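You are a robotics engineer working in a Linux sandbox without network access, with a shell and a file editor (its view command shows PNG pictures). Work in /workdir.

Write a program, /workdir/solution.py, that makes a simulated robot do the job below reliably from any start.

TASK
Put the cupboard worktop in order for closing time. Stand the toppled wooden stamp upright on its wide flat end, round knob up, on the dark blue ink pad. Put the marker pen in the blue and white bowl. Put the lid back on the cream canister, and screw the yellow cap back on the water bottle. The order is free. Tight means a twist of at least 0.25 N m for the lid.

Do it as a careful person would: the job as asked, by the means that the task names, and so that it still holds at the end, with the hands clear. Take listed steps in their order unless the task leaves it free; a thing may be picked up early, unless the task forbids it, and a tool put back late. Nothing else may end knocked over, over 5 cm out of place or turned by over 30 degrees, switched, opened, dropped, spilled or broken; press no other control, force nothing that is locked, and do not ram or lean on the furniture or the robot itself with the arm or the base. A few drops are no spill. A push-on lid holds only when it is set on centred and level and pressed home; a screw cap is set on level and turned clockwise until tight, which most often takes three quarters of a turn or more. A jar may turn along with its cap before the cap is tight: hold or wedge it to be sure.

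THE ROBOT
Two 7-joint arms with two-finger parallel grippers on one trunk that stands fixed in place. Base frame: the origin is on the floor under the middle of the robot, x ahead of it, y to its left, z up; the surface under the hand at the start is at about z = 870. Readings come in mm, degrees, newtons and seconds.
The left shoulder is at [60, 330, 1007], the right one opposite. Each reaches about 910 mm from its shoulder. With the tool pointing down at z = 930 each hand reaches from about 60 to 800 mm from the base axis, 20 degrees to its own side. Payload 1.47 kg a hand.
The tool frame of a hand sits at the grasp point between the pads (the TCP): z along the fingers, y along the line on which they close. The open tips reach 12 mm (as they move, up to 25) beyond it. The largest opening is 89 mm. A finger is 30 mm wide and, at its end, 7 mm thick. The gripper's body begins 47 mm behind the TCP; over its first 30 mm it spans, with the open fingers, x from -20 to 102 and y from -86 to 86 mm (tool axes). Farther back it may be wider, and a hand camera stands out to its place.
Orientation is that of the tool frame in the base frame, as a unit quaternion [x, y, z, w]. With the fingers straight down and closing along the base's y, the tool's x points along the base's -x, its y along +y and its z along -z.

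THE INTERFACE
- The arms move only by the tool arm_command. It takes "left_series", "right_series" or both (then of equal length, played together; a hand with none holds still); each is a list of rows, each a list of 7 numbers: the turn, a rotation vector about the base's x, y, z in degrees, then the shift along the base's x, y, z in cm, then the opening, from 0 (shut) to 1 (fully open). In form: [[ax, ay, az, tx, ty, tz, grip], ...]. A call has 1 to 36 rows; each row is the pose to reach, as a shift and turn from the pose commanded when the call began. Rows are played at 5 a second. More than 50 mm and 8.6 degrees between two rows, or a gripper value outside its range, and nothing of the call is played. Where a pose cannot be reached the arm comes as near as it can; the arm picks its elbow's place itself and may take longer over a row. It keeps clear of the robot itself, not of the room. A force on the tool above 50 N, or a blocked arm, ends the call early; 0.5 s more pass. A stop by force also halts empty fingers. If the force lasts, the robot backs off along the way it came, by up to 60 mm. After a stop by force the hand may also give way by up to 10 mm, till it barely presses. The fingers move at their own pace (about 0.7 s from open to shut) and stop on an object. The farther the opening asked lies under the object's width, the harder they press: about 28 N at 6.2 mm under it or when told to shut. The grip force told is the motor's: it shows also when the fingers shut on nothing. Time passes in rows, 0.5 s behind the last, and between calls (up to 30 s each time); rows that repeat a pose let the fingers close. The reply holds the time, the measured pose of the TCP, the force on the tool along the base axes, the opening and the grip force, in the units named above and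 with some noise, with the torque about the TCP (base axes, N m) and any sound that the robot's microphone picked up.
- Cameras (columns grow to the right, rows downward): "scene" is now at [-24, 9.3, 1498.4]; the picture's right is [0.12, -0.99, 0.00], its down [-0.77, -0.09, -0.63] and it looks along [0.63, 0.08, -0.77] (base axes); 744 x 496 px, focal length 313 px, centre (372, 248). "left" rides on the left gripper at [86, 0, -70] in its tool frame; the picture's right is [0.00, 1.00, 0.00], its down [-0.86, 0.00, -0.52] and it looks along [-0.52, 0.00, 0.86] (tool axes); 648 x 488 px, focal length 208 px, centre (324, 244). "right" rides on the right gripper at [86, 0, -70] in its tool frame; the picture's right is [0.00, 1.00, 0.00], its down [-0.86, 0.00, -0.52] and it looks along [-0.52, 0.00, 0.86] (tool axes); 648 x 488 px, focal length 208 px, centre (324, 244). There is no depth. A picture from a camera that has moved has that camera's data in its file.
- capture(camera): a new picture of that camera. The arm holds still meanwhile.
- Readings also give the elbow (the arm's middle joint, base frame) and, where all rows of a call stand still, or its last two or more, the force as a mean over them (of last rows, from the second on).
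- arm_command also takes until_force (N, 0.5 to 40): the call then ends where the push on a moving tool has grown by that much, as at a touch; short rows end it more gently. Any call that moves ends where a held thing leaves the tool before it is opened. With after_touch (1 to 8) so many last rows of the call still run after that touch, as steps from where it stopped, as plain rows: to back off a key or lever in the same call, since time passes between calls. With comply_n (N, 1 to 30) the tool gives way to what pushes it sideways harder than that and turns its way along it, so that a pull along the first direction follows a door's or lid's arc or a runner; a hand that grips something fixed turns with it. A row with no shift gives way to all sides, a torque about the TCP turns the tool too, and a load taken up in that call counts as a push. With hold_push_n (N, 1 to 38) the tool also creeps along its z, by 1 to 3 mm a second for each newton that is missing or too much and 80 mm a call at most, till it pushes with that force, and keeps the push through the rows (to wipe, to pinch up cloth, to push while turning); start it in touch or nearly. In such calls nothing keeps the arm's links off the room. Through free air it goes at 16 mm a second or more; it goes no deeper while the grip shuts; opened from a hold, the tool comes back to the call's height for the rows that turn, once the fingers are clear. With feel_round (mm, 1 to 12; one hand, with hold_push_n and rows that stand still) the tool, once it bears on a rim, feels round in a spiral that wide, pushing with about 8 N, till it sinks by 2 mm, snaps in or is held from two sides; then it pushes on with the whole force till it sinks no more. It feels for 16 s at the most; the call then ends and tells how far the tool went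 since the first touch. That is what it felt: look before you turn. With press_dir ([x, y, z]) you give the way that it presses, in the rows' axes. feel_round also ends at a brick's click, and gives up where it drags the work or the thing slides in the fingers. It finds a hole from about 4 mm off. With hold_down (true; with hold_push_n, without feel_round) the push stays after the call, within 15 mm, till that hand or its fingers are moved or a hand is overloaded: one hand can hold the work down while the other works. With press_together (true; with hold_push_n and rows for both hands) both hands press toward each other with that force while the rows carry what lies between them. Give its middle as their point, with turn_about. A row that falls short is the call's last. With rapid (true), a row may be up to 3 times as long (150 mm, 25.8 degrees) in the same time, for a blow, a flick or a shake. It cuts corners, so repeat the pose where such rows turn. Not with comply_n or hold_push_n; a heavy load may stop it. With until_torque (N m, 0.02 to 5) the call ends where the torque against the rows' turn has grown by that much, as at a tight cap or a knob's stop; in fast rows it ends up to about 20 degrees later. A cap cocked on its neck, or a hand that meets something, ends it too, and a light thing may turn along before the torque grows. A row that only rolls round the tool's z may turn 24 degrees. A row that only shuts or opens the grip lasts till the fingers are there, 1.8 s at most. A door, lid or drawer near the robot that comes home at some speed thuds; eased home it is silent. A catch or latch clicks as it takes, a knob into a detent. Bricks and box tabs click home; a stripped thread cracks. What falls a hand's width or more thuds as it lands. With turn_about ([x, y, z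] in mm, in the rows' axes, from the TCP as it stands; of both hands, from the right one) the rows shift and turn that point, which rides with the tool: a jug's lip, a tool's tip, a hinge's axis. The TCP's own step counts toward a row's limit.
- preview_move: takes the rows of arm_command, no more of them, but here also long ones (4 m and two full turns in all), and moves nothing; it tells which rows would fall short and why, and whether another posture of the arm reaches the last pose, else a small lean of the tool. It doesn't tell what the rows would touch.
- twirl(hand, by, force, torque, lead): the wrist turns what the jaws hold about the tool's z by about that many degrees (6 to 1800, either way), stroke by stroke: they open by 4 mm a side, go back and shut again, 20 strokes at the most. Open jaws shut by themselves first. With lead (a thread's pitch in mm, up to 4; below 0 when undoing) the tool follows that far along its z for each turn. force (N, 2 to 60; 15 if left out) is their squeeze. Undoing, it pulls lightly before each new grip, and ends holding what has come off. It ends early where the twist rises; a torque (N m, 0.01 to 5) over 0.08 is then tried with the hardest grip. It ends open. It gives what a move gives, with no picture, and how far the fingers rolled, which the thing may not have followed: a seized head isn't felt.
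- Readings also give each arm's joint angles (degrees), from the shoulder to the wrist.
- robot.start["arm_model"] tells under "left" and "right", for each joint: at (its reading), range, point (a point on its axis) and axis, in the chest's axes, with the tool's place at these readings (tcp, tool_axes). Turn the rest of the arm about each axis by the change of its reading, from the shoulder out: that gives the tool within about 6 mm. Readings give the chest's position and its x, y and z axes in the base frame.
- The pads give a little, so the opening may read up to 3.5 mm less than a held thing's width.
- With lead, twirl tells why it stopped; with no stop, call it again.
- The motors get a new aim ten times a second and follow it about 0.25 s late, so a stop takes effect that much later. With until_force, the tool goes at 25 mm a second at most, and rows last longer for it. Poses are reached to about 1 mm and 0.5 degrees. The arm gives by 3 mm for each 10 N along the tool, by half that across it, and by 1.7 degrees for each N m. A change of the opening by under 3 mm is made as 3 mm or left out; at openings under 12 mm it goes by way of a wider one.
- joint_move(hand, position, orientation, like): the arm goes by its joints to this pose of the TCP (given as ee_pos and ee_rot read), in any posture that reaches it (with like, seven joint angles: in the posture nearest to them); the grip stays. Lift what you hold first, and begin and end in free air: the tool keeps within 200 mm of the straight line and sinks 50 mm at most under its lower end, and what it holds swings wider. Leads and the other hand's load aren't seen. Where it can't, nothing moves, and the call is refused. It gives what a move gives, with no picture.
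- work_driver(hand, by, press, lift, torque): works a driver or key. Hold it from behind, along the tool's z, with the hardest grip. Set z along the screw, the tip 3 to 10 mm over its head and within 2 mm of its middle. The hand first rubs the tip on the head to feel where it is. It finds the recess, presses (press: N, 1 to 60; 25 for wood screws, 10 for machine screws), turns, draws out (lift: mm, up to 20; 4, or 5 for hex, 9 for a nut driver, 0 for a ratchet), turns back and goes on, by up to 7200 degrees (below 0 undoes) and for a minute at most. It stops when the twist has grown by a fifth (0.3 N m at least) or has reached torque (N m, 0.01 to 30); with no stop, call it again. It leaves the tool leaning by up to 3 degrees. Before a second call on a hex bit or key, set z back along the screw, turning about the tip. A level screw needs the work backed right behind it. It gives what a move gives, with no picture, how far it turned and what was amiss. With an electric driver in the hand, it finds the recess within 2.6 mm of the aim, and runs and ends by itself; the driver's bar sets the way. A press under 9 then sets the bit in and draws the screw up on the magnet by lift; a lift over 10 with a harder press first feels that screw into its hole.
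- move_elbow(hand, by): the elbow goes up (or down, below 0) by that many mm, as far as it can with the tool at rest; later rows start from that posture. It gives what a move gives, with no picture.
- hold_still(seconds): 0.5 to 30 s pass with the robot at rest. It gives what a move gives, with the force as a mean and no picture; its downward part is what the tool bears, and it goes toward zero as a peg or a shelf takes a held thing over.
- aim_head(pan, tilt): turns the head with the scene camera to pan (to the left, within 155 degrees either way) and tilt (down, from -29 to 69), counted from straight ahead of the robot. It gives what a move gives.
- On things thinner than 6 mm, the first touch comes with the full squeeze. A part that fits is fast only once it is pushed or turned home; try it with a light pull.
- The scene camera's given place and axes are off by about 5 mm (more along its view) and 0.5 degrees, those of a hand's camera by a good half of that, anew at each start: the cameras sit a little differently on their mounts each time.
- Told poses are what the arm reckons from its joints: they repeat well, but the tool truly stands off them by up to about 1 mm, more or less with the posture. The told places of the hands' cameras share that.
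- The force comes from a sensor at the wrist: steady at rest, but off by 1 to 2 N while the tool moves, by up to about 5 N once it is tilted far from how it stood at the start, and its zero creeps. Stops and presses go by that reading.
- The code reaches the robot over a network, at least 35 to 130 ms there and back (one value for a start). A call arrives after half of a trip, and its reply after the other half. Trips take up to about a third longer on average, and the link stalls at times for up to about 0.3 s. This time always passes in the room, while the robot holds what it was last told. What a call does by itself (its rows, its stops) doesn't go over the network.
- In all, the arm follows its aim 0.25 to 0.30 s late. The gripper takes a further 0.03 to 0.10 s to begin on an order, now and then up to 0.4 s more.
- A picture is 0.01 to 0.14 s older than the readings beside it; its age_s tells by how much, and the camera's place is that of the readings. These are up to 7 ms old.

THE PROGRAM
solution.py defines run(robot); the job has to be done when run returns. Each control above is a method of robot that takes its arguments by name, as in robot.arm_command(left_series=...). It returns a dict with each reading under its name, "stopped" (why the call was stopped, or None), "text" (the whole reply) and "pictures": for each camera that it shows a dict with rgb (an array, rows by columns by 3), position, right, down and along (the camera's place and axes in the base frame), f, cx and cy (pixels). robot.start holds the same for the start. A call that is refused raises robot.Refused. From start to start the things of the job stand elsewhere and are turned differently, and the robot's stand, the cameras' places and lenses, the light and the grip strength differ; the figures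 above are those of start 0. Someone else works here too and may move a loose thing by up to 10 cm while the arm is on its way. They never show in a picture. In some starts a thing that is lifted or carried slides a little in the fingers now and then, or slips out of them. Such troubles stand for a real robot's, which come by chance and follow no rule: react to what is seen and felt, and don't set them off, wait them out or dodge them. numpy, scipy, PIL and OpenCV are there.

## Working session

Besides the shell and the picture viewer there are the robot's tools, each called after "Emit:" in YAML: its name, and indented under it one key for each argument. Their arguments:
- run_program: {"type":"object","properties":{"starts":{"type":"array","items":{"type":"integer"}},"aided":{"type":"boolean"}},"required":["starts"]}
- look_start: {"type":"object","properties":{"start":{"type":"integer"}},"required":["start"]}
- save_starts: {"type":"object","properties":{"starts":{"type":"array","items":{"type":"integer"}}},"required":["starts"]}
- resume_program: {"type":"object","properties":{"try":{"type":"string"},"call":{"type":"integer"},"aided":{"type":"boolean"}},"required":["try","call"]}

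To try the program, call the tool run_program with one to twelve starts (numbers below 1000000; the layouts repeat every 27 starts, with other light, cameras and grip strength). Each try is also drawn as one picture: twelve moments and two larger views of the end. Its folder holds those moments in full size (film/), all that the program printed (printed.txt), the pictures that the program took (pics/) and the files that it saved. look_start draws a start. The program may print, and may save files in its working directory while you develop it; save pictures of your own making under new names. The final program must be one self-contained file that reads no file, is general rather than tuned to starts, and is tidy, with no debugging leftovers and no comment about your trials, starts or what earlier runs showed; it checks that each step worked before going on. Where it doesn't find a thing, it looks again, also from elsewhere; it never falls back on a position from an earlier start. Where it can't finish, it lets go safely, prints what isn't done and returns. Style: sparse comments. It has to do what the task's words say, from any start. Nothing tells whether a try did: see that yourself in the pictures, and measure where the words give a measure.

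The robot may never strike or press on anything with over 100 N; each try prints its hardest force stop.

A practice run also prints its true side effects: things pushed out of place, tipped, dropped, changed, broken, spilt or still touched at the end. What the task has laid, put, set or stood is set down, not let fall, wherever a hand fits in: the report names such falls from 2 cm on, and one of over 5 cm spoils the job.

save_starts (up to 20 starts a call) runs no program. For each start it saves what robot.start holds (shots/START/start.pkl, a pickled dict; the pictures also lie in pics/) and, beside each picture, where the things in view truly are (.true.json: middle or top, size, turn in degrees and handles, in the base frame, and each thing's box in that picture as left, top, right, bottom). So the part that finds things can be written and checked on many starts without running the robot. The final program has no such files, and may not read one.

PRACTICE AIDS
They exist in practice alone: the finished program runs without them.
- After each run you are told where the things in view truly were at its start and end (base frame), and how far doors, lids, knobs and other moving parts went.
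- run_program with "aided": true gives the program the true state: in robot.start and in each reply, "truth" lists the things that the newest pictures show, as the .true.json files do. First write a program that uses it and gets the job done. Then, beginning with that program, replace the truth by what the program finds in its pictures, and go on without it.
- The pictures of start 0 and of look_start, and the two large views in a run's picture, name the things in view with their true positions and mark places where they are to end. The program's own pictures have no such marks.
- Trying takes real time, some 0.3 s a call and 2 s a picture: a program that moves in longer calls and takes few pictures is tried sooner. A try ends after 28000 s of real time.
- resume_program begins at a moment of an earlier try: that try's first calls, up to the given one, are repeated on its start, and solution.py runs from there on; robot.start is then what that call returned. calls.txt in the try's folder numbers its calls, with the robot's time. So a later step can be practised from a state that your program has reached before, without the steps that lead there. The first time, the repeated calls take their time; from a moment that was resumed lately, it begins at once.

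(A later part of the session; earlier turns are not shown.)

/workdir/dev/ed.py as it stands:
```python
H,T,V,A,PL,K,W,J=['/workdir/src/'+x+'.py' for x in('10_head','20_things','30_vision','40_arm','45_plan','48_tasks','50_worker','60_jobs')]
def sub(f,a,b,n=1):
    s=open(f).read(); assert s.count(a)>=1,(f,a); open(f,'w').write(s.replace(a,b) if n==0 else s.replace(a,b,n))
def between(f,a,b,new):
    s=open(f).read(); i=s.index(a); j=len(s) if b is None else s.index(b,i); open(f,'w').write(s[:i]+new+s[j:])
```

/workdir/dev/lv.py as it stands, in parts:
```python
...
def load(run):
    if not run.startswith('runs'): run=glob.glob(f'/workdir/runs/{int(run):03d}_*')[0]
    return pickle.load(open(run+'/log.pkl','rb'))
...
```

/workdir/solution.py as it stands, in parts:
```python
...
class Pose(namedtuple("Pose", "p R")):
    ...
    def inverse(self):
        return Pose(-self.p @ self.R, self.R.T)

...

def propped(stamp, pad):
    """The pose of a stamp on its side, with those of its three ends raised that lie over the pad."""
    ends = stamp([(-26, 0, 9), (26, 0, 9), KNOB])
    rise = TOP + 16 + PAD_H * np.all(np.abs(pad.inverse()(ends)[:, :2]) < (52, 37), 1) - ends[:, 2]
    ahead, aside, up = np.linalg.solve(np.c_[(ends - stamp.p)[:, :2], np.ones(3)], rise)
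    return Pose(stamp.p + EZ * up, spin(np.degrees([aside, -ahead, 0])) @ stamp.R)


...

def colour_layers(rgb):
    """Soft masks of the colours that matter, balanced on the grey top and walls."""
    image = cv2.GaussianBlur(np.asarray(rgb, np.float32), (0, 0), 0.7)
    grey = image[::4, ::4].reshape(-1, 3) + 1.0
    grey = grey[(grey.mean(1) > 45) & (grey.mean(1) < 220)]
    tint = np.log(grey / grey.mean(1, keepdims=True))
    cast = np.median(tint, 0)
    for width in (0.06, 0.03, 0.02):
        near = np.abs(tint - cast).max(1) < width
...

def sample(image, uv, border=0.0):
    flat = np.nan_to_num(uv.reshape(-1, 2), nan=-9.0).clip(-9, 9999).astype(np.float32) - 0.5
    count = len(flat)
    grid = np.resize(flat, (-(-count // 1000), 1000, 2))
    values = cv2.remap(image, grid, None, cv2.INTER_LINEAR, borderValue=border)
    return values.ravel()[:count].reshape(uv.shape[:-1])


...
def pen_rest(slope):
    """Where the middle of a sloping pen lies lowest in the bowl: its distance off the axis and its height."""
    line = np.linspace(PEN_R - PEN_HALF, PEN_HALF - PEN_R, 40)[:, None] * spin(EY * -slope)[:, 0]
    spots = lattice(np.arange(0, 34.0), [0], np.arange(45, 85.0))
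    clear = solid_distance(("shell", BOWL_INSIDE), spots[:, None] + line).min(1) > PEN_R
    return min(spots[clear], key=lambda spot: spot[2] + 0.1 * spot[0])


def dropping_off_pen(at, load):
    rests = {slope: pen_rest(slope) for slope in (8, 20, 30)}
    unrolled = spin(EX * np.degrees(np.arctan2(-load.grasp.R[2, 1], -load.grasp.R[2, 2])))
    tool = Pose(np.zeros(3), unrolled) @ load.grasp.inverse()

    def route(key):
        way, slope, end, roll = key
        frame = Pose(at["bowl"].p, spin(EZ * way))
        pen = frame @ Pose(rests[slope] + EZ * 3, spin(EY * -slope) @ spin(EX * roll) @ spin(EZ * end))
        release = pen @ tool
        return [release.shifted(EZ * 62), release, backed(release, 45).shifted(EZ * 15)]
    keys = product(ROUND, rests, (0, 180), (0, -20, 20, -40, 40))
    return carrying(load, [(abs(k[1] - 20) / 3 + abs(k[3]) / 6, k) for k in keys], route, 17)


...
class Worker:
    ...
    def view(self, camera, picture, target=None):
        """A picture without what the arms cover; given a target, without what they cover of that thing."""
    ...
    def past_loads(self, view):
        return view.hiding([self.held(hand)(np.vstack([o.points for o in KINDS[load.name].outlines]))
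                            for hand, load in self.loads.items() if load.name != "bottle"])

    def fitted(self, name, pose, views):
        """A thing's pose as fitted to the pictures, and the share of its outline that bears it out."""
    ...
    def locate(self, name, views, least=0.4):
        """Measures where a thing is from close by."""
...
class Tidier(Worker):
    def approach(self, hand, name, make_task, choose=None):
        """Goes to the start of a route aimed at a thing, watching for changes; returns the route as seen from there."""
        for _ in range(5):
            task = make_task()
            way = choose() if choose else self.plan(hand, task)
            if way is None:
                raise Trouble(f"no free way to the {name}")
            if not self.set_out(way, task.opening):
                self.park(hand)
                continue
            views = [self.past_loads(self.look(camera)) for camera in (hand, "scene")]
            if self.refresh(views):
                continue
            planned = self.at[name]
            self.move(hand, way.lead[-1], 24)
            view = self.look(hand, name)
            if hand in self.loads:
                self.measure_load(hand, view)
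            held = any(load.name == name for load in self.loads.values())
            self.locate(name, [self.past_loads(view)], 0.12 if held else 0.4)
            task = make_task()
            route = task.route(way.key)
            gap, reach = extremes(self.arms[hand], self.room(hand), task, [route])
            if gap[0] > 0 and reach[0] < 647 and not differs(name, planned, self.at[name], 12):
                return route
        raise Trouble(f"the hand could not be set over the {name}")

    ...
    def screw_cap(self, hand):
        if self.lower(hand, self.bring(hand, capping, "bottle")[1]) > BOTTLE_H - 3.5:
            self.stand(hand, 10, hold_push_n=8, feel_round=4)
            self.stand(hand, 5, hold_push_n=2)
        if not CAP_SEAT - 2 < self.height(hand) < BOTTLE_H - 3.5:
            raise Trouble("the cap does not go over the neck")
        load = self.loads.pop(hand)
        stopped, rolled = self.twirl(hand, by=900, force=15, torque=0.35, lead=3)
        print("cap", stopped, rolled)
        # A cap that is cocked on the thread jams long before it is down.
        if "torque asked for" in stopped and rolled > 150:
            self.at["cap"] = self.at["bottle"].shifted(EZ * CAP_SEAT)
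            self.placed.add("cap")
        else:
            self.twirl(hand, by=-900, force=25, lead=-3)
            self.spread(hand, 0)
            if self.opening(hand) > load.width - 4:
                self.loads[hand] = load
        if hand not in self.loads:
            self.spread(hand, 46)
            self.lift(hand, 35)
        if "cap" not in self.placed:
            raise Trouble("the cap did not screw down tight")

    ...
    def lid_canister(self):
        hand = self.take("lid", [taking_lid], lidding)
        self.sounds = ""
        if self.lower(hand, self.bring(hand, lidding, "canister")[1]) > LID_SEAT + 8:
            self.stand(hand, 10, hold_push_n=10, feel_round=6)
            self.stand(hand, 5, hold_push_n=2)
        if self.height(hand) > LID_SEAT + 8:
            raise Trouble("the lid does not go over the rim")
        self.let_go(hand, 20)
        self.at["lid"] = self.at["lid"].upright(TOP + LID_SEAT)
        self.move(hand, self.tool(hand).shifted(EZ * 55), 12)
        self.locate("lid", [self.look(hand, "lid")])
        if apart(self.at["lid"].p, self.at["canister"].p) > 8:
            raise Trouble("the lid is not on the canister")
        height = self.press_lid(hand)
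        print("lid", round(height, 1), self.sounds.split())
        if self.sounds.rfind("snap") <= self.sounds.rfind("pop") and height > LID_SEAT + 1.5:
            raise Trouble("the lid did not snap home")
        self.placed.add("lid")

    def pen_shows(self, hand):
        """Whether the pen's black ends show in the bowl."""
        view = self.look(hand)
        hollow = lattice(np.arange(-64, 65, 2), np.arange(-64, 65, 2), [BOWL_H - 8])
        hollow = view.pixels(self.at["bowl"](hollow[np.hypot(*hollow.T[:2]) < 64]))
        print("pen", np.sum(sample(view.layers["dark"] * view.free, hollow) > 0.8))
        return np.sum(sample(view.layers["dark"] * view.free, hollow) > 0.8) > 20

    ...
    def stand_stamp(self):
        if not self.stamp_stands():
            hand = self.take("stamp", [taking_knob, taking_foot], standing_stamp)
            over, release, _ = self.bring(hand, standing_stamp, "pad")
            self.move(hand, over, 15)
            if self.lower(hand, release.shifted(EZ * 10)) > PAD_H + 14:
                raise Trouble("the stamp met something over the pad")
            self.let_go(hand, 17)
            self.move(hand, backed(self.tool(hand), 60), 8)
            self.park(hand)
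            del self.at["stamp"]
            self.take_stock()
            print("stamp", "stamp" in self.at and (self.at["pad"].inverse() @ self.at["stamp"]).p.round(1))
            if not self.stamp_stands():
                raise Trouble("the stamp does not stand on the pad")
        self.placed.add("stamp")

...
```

```bash
cd /workdir && cat src/45_plan.py; cat dev/build.sh dev/log.py dev/pp.sh; cat dev/tl.sh
```

```text
# ---------------------------------------------------------------- planning

# A route is a list of tool poses, of which the first is approached from above. A task offers routes
# by (cost, key); its fingers stand at `opening`, or at `width` on the thing, and may come at what `touch`
# names. A plan's `lead` lists the poses up to the route; given a `posture`, the third is reached by the joints.
Load = namedtuple("Load", "name grasp width source", defaults=(None,))
Task = namedtuple("Task", "options route opening width touch load", defaults=(SPAN, SPAN, (), None))
Plan = namedtuple("Plan", "cost hand key lead posture final")
HIGH = TOP + 345.0


def without(task, key):
    return task._replace(options=[option for option in task.options if option[1] != key])


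def stack(routes):
    return np.array([[w.p for w in r] for r in routes]), np.array([[w.R for w in r] for r in routes])


def subdivide(places, turns, size=30.0):
    """The poses along straight legs, each with the number of its leg, for many routes of equal length."""
    yield 0, places[:, 0], turns[:, 0]
    for i in range(places.shape[1] - 1):
        shift, turn = places[:, i + 1] - places[:, i], turn_between(turns[:, i], turns[:, i + 1])
        count = int(np.ceil(max(np.linalg.norm(shift, axis=1).max() / size,
                                np.linalg.norm(turn, axis=1).max() * 2.5 / size)))
        for t in np.arange(1, count + 1) / max(count, 1):
            yield i, places[:, i] + shift * t, spin(turn * t) @ turns[:, i]


def hand_gap(room, task, p, R):
    """The room that is left round the gripper and its load; fingertips may come nearer."""
    def placed(points):
        return p[:, None] + points[:, :3] @ np.swapaxes(R, 1, 2)
    balls = gripper_balls(task.opening)
    points = placed(balls)
    gap = np.minimum(room.gap(points, balls[:, 3], task.touch), points[..., 2] - balls[:, 3] - TOP + 3)
    gap[:, :6] += 3
    gap = gap.min(1)
    if gap.min() < 20:
        corners = placed(np.vstack([finger_corners(task.opening), finger_corners(task.width)]))
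        gap = np.minimum(gap, room.gap(corners, 0, task.touch).min(1) + 1)
    if task.load:
        balls = cover(task.load.name)
        points = placed(task.load.grasp(balls[:, :3]))
        gap = np.minimum(gap, room.gap(points, balls[:, 3], (*task.touch, "bowl")).min(1) + 3)
    return gap


def body_gap(arm, room, task, q):
    tcp, R, points, axes = arm.chain(q)
    centres, radii = arm.links(points, axes)
    links = np.minimum(room.gap(centres[:, 3:], radii[3:]), centres[:, 3:, 2] - radii[3:] - TOP - 10).min(1)
    hand = tcp[:, None] + np.array([(0, 0, -20), (0, 0, -110), (86, 0, -70), (0, 0, -210)]) @ np.swapaxes(R, 1, 2)
    own = np.concatenate([centres[:, :3], centres[:, :1] - EZ * 110], 1)
    folded = np.linalg.norm(np.concatenate([hand, centres[:, -2:]], 1)[:, :, None] - own[:, None], axis=3)
    return np.minimum(np.minimum(links - 6, folded.min((1, 2)) - 138), hand_gap(room, task, tcp, R))


def tightness(gap):
    return np.where(gap < 2, np.inf, 60 * np.exp(-np.maximum(gap, 0) / 7))


def rehearse(arm, room, task, q, routes, leaving=None):
    """Follows routes from postures q: the cost of each (infinite if it fails) and its last posture.

    Given `leaving`, the fingers keep that opening for two legs, and the start may be a tight place.
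    """
    places, turns = stack(routes)
    # A leg of about half a turn might be taken either way round.
    half_turn = (np.sum(turns[:, 1:] * turns[:, :-1], (2, 3)) < -0.96).any(1)
    cost, worst, ease = np.where(half_turn, np.inf, 0.0), np.full(len(q), 99.0), np.full(len(q), 99.0)
    alive, q = np.arange(len(q)), q.copy()
    for count, (leg, p, R) in enumerate(subdivide(places, turns)):
        moved = 0
        for _ in range(3):
            change, error = arm.step(q[alive], p[alive], R[alive])
            q[alive] += change
            moved = moved + change
        early = leaving is not None and leg < 2
        gap = body_gap(arm, room, task._replace(opening=leaving, width=leaving) if early else task, q[alive])
        margin = np.minimum(q[alive] - arm.limits[:, 0], arm.limits[:, 1] - q[alive]).min(1)
        if count == 0:
            first_gap, first_margin = gap.min(), margin.min()
        if leaving is not None and count < 3:
            gap, margin = gap + max(0, 12 - first_gap), margin + max(0, 8 - first_margin)
        worst[alive], ease[alive] = np.minimum(worst[alive], gap), np.minimum(ease[alive], margin)
        cost[alive] += (0.006 * np.abs(moved).sum(1) + 0.02 * np.maximum(np.abs(moved).max(1) - 14, 0) ** 2
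                        + 1.5 * np.exp(-np.maximum(gap, 0) / 12))
        failed = (gap < 2) | (margin < 3) | (error > 1.0)
        cost[alive[failed]] = np.inf
        alive = alive[~failed]
        if not len(alive):
            break
    twisted = 0.05 * np.abs(q[:, 2]) + 0.15 * np.maximum(np.abs(q[:, 1]) - 50, 0)
    return cost + tightness(worst) + 25 * np.exp(-np.maximum(ease, 0) / 9) + twisted, q


def swing_cost(arm, room, task, start, goals):
    """The cost of going to each posture by the joints."""
    path = start + np.linspace(0, 1, 16)[:, None, None] * (goals - start)
    gap = body_gap(arm, room, task, path.reshape(-1, 7)).reshape(16, -1).min(0)
    tcp = arm.chain(path.reshape(-1, 7))[0].reshape(16, -1, 3)
    stray = np.linalg.norm(tcp - np.linspace(tcp[0], tcp[-1], 16), axis=2).max(0)
    sink = np.minimum(tcp[0, :, 2], tcp[-1, :, 2]) - tcp[..., 2].min(0)
    cost = tightness(gap - 8) + 0.012 * np.abs(goals - start).sum(1)
    return np.where((stray < 170) & (sink < 40), cost, np.inf)


def extremes(arm, room, task, routes):
    """The least room for the hand and the longest reach on each route."""
    gap, reach = np.full(len(routes), 99.0), np.zeros(len(routes))
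    for _, p, R in subdivide(*stack(routes), size=20.0):
        gap, reach = np.minimum(gap, hand_gap(room, task, p, R)), np.maximum(reach, arm.reach(p, R))
    return gap, reach


def shortlist(arm, room, task):
    """The options whose routes are in reach and leave room for the hand, the best first."""
    routes = [task.route(key) for _, key in task.options]
    if not routes:
        return []
    cost = np.array([c for c, _ in task.options], float)
    gap, reach = extremes(arm, room, task, routes)
    rank = cost + tightness(gap) + np.where(reach > 642, np.inf, 0.25 * np.maximum(reach - 590, 0))
    return [(rank[i], cost[i], task.options[i][1], routes[i]) for i in np.argsort(rank) if np.isfinite(rank[i])]


def aloft(arm, pose, z):
    """A pose lifted to height z, and drawn in toward the shoulder as far as the reach demands."""
    spots = at_height(pose.p, max(z, pose.p[2])) - np.arange(0, 300, 10)[:, None] * heading(
        bearing(pose.p - arm.points[0]))
    return Pose(spots[np.argmax(arm.reach(spots, pose.R) <= max(610, arm.reach(*pose)))], pose.R)


def way_up(arm, room, task, q, opening):
    """The best way from posture q up into free air: its three poses, its cost and its last posture."""
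    here = Pose(*(part[0] for part in arm.chain(q[None])[:2]))
    exits = [(0, here), (8, aloft(arm, here, here.p[2] + 70)), (8, backed(here, 60)), (12, backed(here, 130))]
    tries = list(product(exits, (0, 100, 200)))
    ways = [[here, out, aloft(arm, out, HIGH - less)] for (_, out), less in tries]
    costs, finals = rehearse(arm, room, task, np.tile(q, (len(ways), 1)), ways, opening)
    k = np.argmin(costs + [extra + less / 2 for (extra, _), less in tries])
    return ways[k], costs[k], finals[k]


def plan(hand, arm, room, task, q=None, opening=SPAN):
    """The best way from posture q to one of a task's routes, or None; without q, the best route."""
    rng = np.random.default_rng(0)
    listed, best = shortlist(arm, room, task), None
    if q is not None:
        (here, out, raised), rise, risen = way_up(arm, room, task, q, opening)
    for first in range(0, min(len(listed), 240), 24):
        batch = listed[first:first + 24]
        if best and batch[0][0] > best.cost - 15:
            break
        tries = [item for item in batch for _ in range(10)]
        ways = [way for *_, route in batch for way in [[aloft(arm, route[0], HIGH), *route]] * 10]
        places, turns = stack(ways)
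        postures = arm.postures(places[:, 0], turns[:, 0], rng)
        costs, finals = rehearse(arm, room, task, postures, ways)
        costs += [item[1] for item in tries]
        fine = np.isfinite(costs)
        if q is not None and fine.any():
            costs[fine] += swing_cost(arm, room, task, risen, postures[fine])
            costs += rise / 3 + (40 if task.load else 4)
        k = np.argmin(costs)
        lead = None if q is None else [out, raised, *ways[k][:2]]
        plans = [Plan(costs[k], hand, tries[k][2], lead, postures[k], finals[k])]
        if q is not None:
            tries, ways = list(product(batch, (0, 60, 130, 210, 300))), []
            for (*_, route), lift in tries:
                level = max(here.p[2], route[0].p[2])
                level = max(level, min(level + lift, HIGH + 40))
                ways.append([here, out, aloft(arm, out, level), aloft(arm, route[0], level), *route])
            costs, finals = rehearse(arm, room, task, np.tile(q, (len(ways), 1)), ways, opening)
            costs += [item[1] + lift * (0.02 if task.load else 0.005) for item, lift in tries]
            k = np.argmin(costs)
            plans.append(Plan(costs[k], hand, tries[k][0][2], ways[k][1:5], None, finals[k]))
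        best = cheapest(plans + [best])
    return best


def cheapest(plans):
    return min((p for p in plans if p and np.isfinite(p.cost)), key=lambda p: p.cost, default=None)


#!/bin/bash
# usage: build.sh [extra files...]
cd /workdir
python3 - "$@" <<'P'
import glob,sys
parts=[open(f).read().strip('\n') for f in sorted(glob.glob('src/*.py'))]
open('solution.py','w').write('\n\n\n'.join(parts)+'\n'+''.join(open(f).read() for f in sys.argv[1:]))
P
python3 -c "import ast;ast.parse(open('/workdir/solution.py').read())" && wc -l solution.py


# ---- development logging (not part of the final program)
import pickle as _pk, traceback as _tb, time as _tm
_real_run = run
_LOG = []
def _ev(kind, **kw): _LOG.append(dict(kind=kind, **kw))
def _plain(x):
    if isinstance(x, Pose): return ("pose", x.p.copy(), x.R.copy())
    if isinstance(x, Load): return ("load", x.name, _plain(x.grasp), x.width)
    if isinstance(x, dict): return {k: _plain(v) for k, v in x.items()}
    if isinstance(x, np.ndarray): return x.copy()
    return x
def _wrap(cls, name):
    inner = getattr(cls, name)
    def outer(self, *a, **k):
        _ev("in", fn=name, args=[x for x in a if isinstance(x, (str, int, float))])
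        try:
            return inner(self, *a, **k)
        except Trouble as t:
            _ev("trouble", fn=name, text=str(t)); raise
        finally:
            _ev("out", fn=name, args=[x for x in a if isinstance(x, (str, int, float))], at=_plain(self.at), loads=_plain(self.loads), mounts=_plain(self.mounts))
    setattr(cls, name, outer)
for _n in ("survey", "refresh", "locate", "measure_load", "get_ready", "close_on", "park", "approach", "take", "cap_bottle", "lid_canister", "put_pen_away", "stand_stamp", "recover", "choose_capping", "put_down", "take_stock", "screw_cap", "confirm"):
    if hasattr(Tidier, _n): _wrap(Tidier, _n)
_call = Worker.call
def _logged(self, control, **a):
    r = _call(self, control, **a)
    rec = {k: v for k, v in r.items() if k != "pictures"}
    pics = {c: {**p, "rgb": cv2.imencode(".png", p["rgb"])[1]} for c, p in (r.get("pictures") or {}).items()}
    _ev("call", control=control, args={k: (v[-1], len(v)) if k.endswith("series") else v for k, v in a.items()}, reply=rec, pics=pics,
        state={k: v for k, v in self.state.items() if k.startswith(("left", "right"))}, cpu=_tm.process_time(),
        at=_plain(self.at), loads=_plain(self.loads), mounts=_plain(self.mounts))
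    return r
Worker.call = _logged
def run(robot):
    _ev("start", state={k: v for k, v in robot.start.items()})
    try:
        _real_run(robot)
    except Exception:
        print(_tb.format_exc()[-1500:])
    finally:
        _pk.dump(_LOG, open("log.pkl", "wb"))
#!/bin/bash
export OMP_NUM_THREADS=1 OPENBLAS_NUM_THREADS=1; cd /workdir
(python3 dev/pt.py $1 $(seq 0 13) > /tmp/a.txt 2>&1 &  python3 dev/pt.py $1 $(seq 14 26) > /tmp/b.txt 2>&1; wait); cat /tmp/a.txt /tmp/b.txt
#!/bin/bash
# compact timeline: tl.sh RUN [from to]
python3 /workdir/dev/lv.py runs/$1 t $2 $3 | grep -v "> park\|capture" | sed 's/stopped in row [0-9]* ([a-z]* hand): //; s/the force on the tool changed by as much as was asked.*; the[^{]*/TOUCH /; s/arm_com //; s/until_force/uf/; s/, / /g' | cut -c1-${W:-150}
```

```bash
cd /workdir && cat dev/cv.py; python3 dev/cv.py runs/026_start* 2>&1 | tail -20
```

```text
import sys; sys.path.insert(0,'dev')
from rs import *
ims=[];tags=[]
for run in sys.argv[1:]:
    L=load(run); n=0
    caps={c[0]:c for c in captures(L)}
    for i,e in enumerate(L):
        if e['kind']=='call': n+=1
        if e['kind']=='out' and e['fn']=='locate' and e['args'][0]=='bottle' and any(l[1]=='cap' for l in e['loads'].values()):
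            k=max(c for c in caps if c<=n); w,ee=restore(L,k)
            cam,pic=next(iter(ee['pics'].items())); pic={**pic,'rgb':cv2.imdecode(pic['rgb'],1)}
            w.loads={h:Load(l[1],P(l[2]),l[3],None) for h,l in e['loads'].items()}
            v=w.past_loads(w.view(cam,pic,'bottle')); v.rgb=pic['rgb']; T=np.array(truth(ee['reply']['truth'])['bottle']['centre'])
            p,q=fit({'bottle':w.at['bottle']},[v],(30,30,0,0,0,30)); print(run,k,'q %.2f'%q['bottle'],np.round(score('bottle',p['bottle'],[v]),2),'before',(w.at['bottle'].p-T)[:2],'after',(p['bottle'].p-T)[:2])
            uv=v.pixels(w.at['bottle'](EZ*200)).astype(int); sl=(slice(max(uv[1]-60,0),uv[1]+60),slice(uv[0]-80,uv[0]+80))
            for im in (v.rgb,np.dstack([(v.layers['gold']*255*(0.3+0.7*v.free)).astype(np.uint8)]*3)):
                ims.append(cv2.resize(im[sl],(320,240),interpolation=cv2.INTER_NEAREST)); tags.append(f'{run[-3:]} {k}')
mont(ims,6,'/tmp/m.png',0.7,tags)
runs/026_start10 45 q 0.57 [0.7 1. ] before [0.2 0.6] after [-0.7  0.6]
runs/026_start15 44 q 0.67 [0.8 1. ] before [0.1 0.3] after [0.3 0.8]
runs/026_start16 44 q 0.26 [0.5 1. ] before [ 0.1 -0.3] after [ 0.1 -0.5]
runs/026_start17 44 q 0.68 [0.6 1. ] before [ 0.6 -0.1] after [-0.6 -0.2]
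runs/026_start18 44 q 0.14 [0.3 1. ] before [-0.1 -0.4] after [-0.2 -0.8]
runs/026_start19 44 q 0.12 [0.3 1. ] before [-0.  -0.4] after [-0.9 -0.7]
runs/026_start19 102 q 0.26 [0.4 1. ] before [ 0.6 -0.6] after [-0.1 -0.2]
runs/026_start20 45 q 0.38 [0.5 1. ] before [-0.4  0.4] after [-0.3  1.1]
runs/026_start22 46 q 0.62 [0.7 1. ] before [ 0.1 -0. ] after [-1.2  1.4]
runs/026_start23 44 q 0.33 [0.5 1. ] before [-0.1 -0. ] after [-0.7  1.1]
runs/026_start25 89 q 0.43 [0.5 1. ] before [-0.4 -0.2] after [-1.1  1.3]
runs/026_start5 44 q 0.47 [0.6 1. ] before [ 0.1 -0.6] after [-1.   1.1]
runs/026_start9 44 q 0.70 [0.7 1. ] before [0.1 0.3] after [0.1 1. ]
```

```bash
cd /workdir && cp -r src /tmp/src_026 && python3 - <<'P'
import sys; sys.path.insert(0,'/workdir/dev')
from ed import *
sub(J,'''            held = any(load.name == name for load in self.loads.values())
            self.locate(name, [self.past_loads(view)], 0.12 if held else 0.4)
''','''            if any(load.name == name for load in self.loads.values()):
                pose, quality = self.fitted(name, planned, [self.past_loads(view)])
                self.at[name] = pose if quality > 0.2 else planned
            else:
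                self.locate(name, [self.past_loads(view)])
''')
sub(J,'''        print("cap", stopped, rolled)
''','')
sub(J,'''        print("lid", round(height, 1), self.sounds.split())
''','')
sub(J,'''        print("pen", np.sum(sample(view.layers["dark"] * view.free, hollow) > 0.8))
''','')
sub(J,'''            print("stamp", "stamp" in self.at and (self.at["pad"].inverse() @ self.at["stamp"]).p.round(1))
''','')
sub(K,'''    rests = {slope: pen_rest(slope) for slope in (8, 20, 30)}
''','''    slopes = {30: 0, 20: 3, 8: 40}
    rests = {slope: pen_rest(slope) for slope in slopes}
''')
sub(K,'''[(abs(k[1] - 20) / 3 + abs(k[3]) / 6, k) for k in keys]''','''[(slopes[k[1]] + abs(k[3]) / 6, k) for k in keys]''')
sub(T,'''}




def propped''','''}


def propped''')
P
dev/build.sh dev/log.py; python3 -m pyflakes solution.py 2>&1 | head; cat dev/pr.py; cat dev/pt.py | head -60
```

```text
1789 solution.py
python3.13: No module named pyflakes
import sys,os; sys.path.insert(0,'/workdir/dev')
from rs import *
for run in sorted(glob.glob('runs/0*')):
    if not os.path.exists(run+'/log.pkl') or int(run.split('/')[-1][:3])<int(sys.argv[1]): continue
    L=load(run); last=None; o=None
    for i,e in enumerate(L):
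        if e['kind']=='call':
            T=truth(e['reply'].get('truth'))
            if 'pen' in T: last=T['pen']; 
            if 'bowl' in T: bowl=T['bowl']
        if e['kind']=='out' and e['fn']=='confirm' and e['args'][1]=='bowl':
            c=[x for x in L[:i] if x['kind']=='call']; h=e['args'][0]; s=c[-1]['state']
            tool=Pose(np.array(s[h+'_ee_pos']),Rotation.from_quat(s[h+'_ee_rot']).as_matrix()); pen=tool@P(e['loads'][h][2])
            o=f"{run[5:]:14s} model slope {np.degrees(np.arcsin(pen.R[2,0])):5.1f} z {pen.p[2]:.0f} true tilt {last.get('tilt')} z {last['centre'][2]} off {apart(last['centre'],bowl['centre']):.0f} touch {bool(c[-2]['reply']['stopped'])} tool lean {180-tool.lean:.0f} grasp x {P(e['loads'][h][2]).inverse()(EZ*18)[0]:.0f}"
    if o: print(o,'-> z',last['centre'][2],'tilt',last.get('tilt'),'off %.0f'%apart(last['centre'],bowl['centre']))
print({s:pen_rest(s) for s in (8,14,20,25,30,35,40)})
from vt import *
import os
def world(s,seed=0,moved=None):
    f=f'/tmp/w{s}.pkl'
    st=pickle.load(open(f'/workdir/shots/{s}/start.pkl','rb')); T=things(s); at={}
    names=[n for n in KINDS if n in NM]
    if os.path.exists(f): miss=pickle.load(open(f,'rb'))
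    else:
        V=[mkview(c,p,st) for c,p in st['pictures'].items()]
        T2={}
        for k in (s+27,s-27):
            if 0<=k<40: T2=things(k)
        tr=T.get('spray bottle trigger')
        miss={n:(np.array([tr['centre'][0],tr['centre'][1]-36,TOP]),spin(EZ*-90)) if n=='spray' and tr else tuple(search(n,V,(190,880,-520,460),TOP,Room({}))[0]) for n in names if NM[n] not in T}; pickle.dump(miss,open(f,'wb'))
    for n in names:
        if n in miss: at[n]=Pose(*miss[n]); continue
        t=T[NM[n]]; R=spin(EZ*t['yaw']); c=np.array(t['centre'])
        if n=='stamp':
            u=np.array(t['handles'][0])-c; R=spin(EZ*(bearing(u)+90))@spin(EX*90); at[n]=Pose(c-R[:,2]*39+EZ*(2 if c[2]>890 else 0),R)
        else: at[n]=Pose(at_height(c,879 if n=='pen' else TOP),R)
    class Rb: start=st
    wall=max(740,at['bowl'].p[0]+75,at['spray'].p[0]+40,at['lid'].p[0]+56)
    if seed:
        rng=np.random.default_rng(seed*100+s)
        at={n:Pose(p.p+rng.normal(0,1.2,3)*[1,1,0],spin(EZ*rng.normal(0,2))@p.R) for n,p in at.items()}
        for _ in range(200 if moved else 0):
            n=rng.choice(moved); p=at[n]; q=p.shifted(heading(rng.uniform(0,360))*rng.uniform(40,100))
            pts=np.vstack([q(lathe([(x[1],x[2]+3)],12) if x[0]=='post' else lattice(*zip(x[1],x[2])) if x[0]=='box' else lathe([(75,60),(40,10)],12)) for x in KINDS[n].solids]+[q.p[None]])
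            front=at['cap'].p[0]-50
            if Room({k:v for k,v in at.items() if k!=n},wall).gap(pts,8).min()>0 and pts[:,0].min()>min(front,p.p[0]-20) and -450<q.p[1]<340: at[n]=q; print('  moved',n,(q.p-p.p).astype(int)[:2],end=' '); break
    w=Tidier(Rb); w.at=at; w.wall=wall
    for h in HANDS: w.state[h+'_joint angles']=w.plan(h,parking(h)).final
    return w
def fmt(p): return '-' if p is None else f"{p.hand[0]} {p.cost:.0f} {p.key}".replace(', ',',')
if __name__=='__main__':
  what=sys.argv[1]
  for s in [int(a) for a in sys.argv[2:]] or range(27):
    w=world(s,int(os.environ.get('SEED',0)),os.environ.get('MV') and os.environ['MV'].split(',')); t0=time.time(); out=[]
    if what=='cap':
        try: out=[str(w.choose_capping())]
        except Trouble as t: out=[str(t)]
    else:
        if what!='lid': w.at['lid']=w.at['canister'].shifted(EZ*LID_SEAT)
        w.at['cap']=w.at['bottle'].shifted(EZ*CAP_SEAT)
        if what=='stamp': del w.at['pen']
        gs,pl={'lid':([taking_lid],lidding),'pen':([taking_pen],dropping_off_pen),'stamp':([taking_knob,taking_foot],standing_stamp)}[what]
        out=[g.__name__[7:]+' '+' / '.join(fmt(w.best_pick(h,what,g,pl)) for h in HANDS) for g in gs]
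    print(s,' | '.join(out),'%.0fs'%(time.time()-t0),flush=True)
```

```bash
cd /workdir && time dev/pp.sh pen 2>&1 | cut -c1-200
```

```text
0 pen - / r 41 (0,0,0,0) 2s
1 pen l 68 (0,0,0,180) / r 44 (0,0,0,180) 11s
2 pen l 84 (0,15,0,180) / r 48 (0,0,0,180) 8s
3 pen - / r 55 (-22,0,0,180) 10s
4 pen l 49 (0,0,0,0) / r 44 (0,0,0,0) 7s
5 pen l 49 (0,0,0,180) / r 49 (0,0,0,0) 8s
6 pen l 47 (0,0,0,180) / r 47 (0,0,0,180) 4s
7 pen l 41 (0,0,0,180) / r 40 (0,0,0,180) 4s
8 pen l 45 (0,0,0,0) / r 45 (0,0,0,180) 4s
9 pen l 149 (-44,-30,0,180) / r 93 (44,30,0,180) 9s
10 pen l 54 (0,0,0,0) / r 50 (-22,0,0,180) 10s
11 pen - / r 45 (0,0,0,180) 7s
12 pen l 59 (-22,-15,0,0) / r 56 (-22,-15,0,0) 13s
13 pen l 60 (22,0,0,0) / r 44 (0,0,0,0) 14s
14 pen l 61 (-22,-15,0,0) / r 66 (44,30,0,0) 15s
15 pen l 52 (0,0,0,0) / r 49 (0,0,0,0) 6s
16 pen l 45 (0,0,0,0) / r 44 (0,0,0,0) 4s
17 pen l 60 (0,-15,0,180) / r 43 (0,0,0,180) 9s
18 pen l 54 (0,0,0,180) / r 47 (0,0,0,180) 10s
19 pen l 49 (0,15,0,0) / r 38 (0,0,0,0) 4s
20 pen l 154 (44,30,-7,0) / r 93 (-44,-30,0,0) 8s
21 pen l 51 (0,0,0,0) / r 47 (0,0,0,0) 6s
22 pen l 50 (0,0,0,180) / r 45 (0,0,0,180) 7s
23 pen l 60 (-22,0,0,0) / r 52 (-22,0,0,0) 10s
24 pen - / r 52 (22,0,0,0) 10s
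25 pen l 61 (0,15,0,0) / r 42 (0,0,0,0) 10s
26 pen l 82 (-22,-15,7,180) / r 73 (-22,-30,0,180) 13s
real	1m54.638s
user	3m40.296s
sys	0m2.906s
```

```bash
cd /workdir && dev/build.sh && cat > dev/unused.py <<'P'
import ast,re,collections
src=open('/workdir/solution.py').read(); tree=ast.parse(src)
uses=collections.Counter()
for n in ast.walk(tree):
    if isinstance(n,ast.Name) and isinstance(n.ctx,ast.Load): uses[n.id]+=1
    if isinstance(n,ast.Attribute) and isinstance(n.ctx,ast.Load): uses[n.attr]+=1
for n in ast.walk(tree):
    if isinstance(n,(ast.FunctionDef,ast.ClassDef)) and not uses[n.name]: print('def',n.name)
    if isinstance(n,ast.Name) and isinstance(n.ctx,ast.Store) and not uses[n.id] and n.id!='_': print('name',n.id,n.lineno)
    if isinstance(n,ast.Attribute) and isinstance(n.ctx,ast.Store) and not uses[n.attr]: print('attr',n.attr)
    if isinstance(n,(ast.Import,ast.ImportFrom)):
        for a in n.names:
            if not uses[a.asname or a.name]: print('import',a.name)
    if isinstance(n,ast.FunctionDef):
        loc={x.id for x in ast.walk(n) if isinstance(x,ast.Name) and isinstance(x.ctx,ast.Load)}
        for a in n.args.args:
            if a.arg not in loc and a.arg!='self': print('arg',n.name,a.arg)
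        for x in ast.walk(n):
            if isinstance(x,ast.Name) and isinstance(x.ctx,ast.Store) and x.id not in loc and x.id!='_': print('local',n.name,x.id)
for c in re.findall(r'^        "(\w+)": ',src[src.index('def colour_layers'):src.index('def sample')],re.M):
    if src.count(f'"{c}"')<2: print('layer',c)
print('long',[i+1 for i,l in enumerate(src.split('\n')) if len(l)>120]); print(re.findall(r'print\(.*',src))
P
python3 dev/unused.py
```

```text
1745 solution.py
local support row
local support row
def __call__
def __matmul__
def __init__
def __init__
def __init__
def __init__
name row 337
name row 347
long []
['print(f"The {name} is laid out in a clear place first.")', 'print(f"Trouble: {trouble}.")', 'print(f"Not done: the {name} is not {wanted}.")']
```

```bash
cd /workdir && wc -l solution.py && tail -8 solution.py && ls runs | tail -3
```

```text
1745 solution.py


def run(robot):
    tidier = Tidier(robot)
    tidier.tidy()
    for name, wanted in WANTED.items():
        if name not in tidier.placed:
            print(f"Not done: the {name} is not {wanted}.")
026_start25
026_start5
026_start9
```

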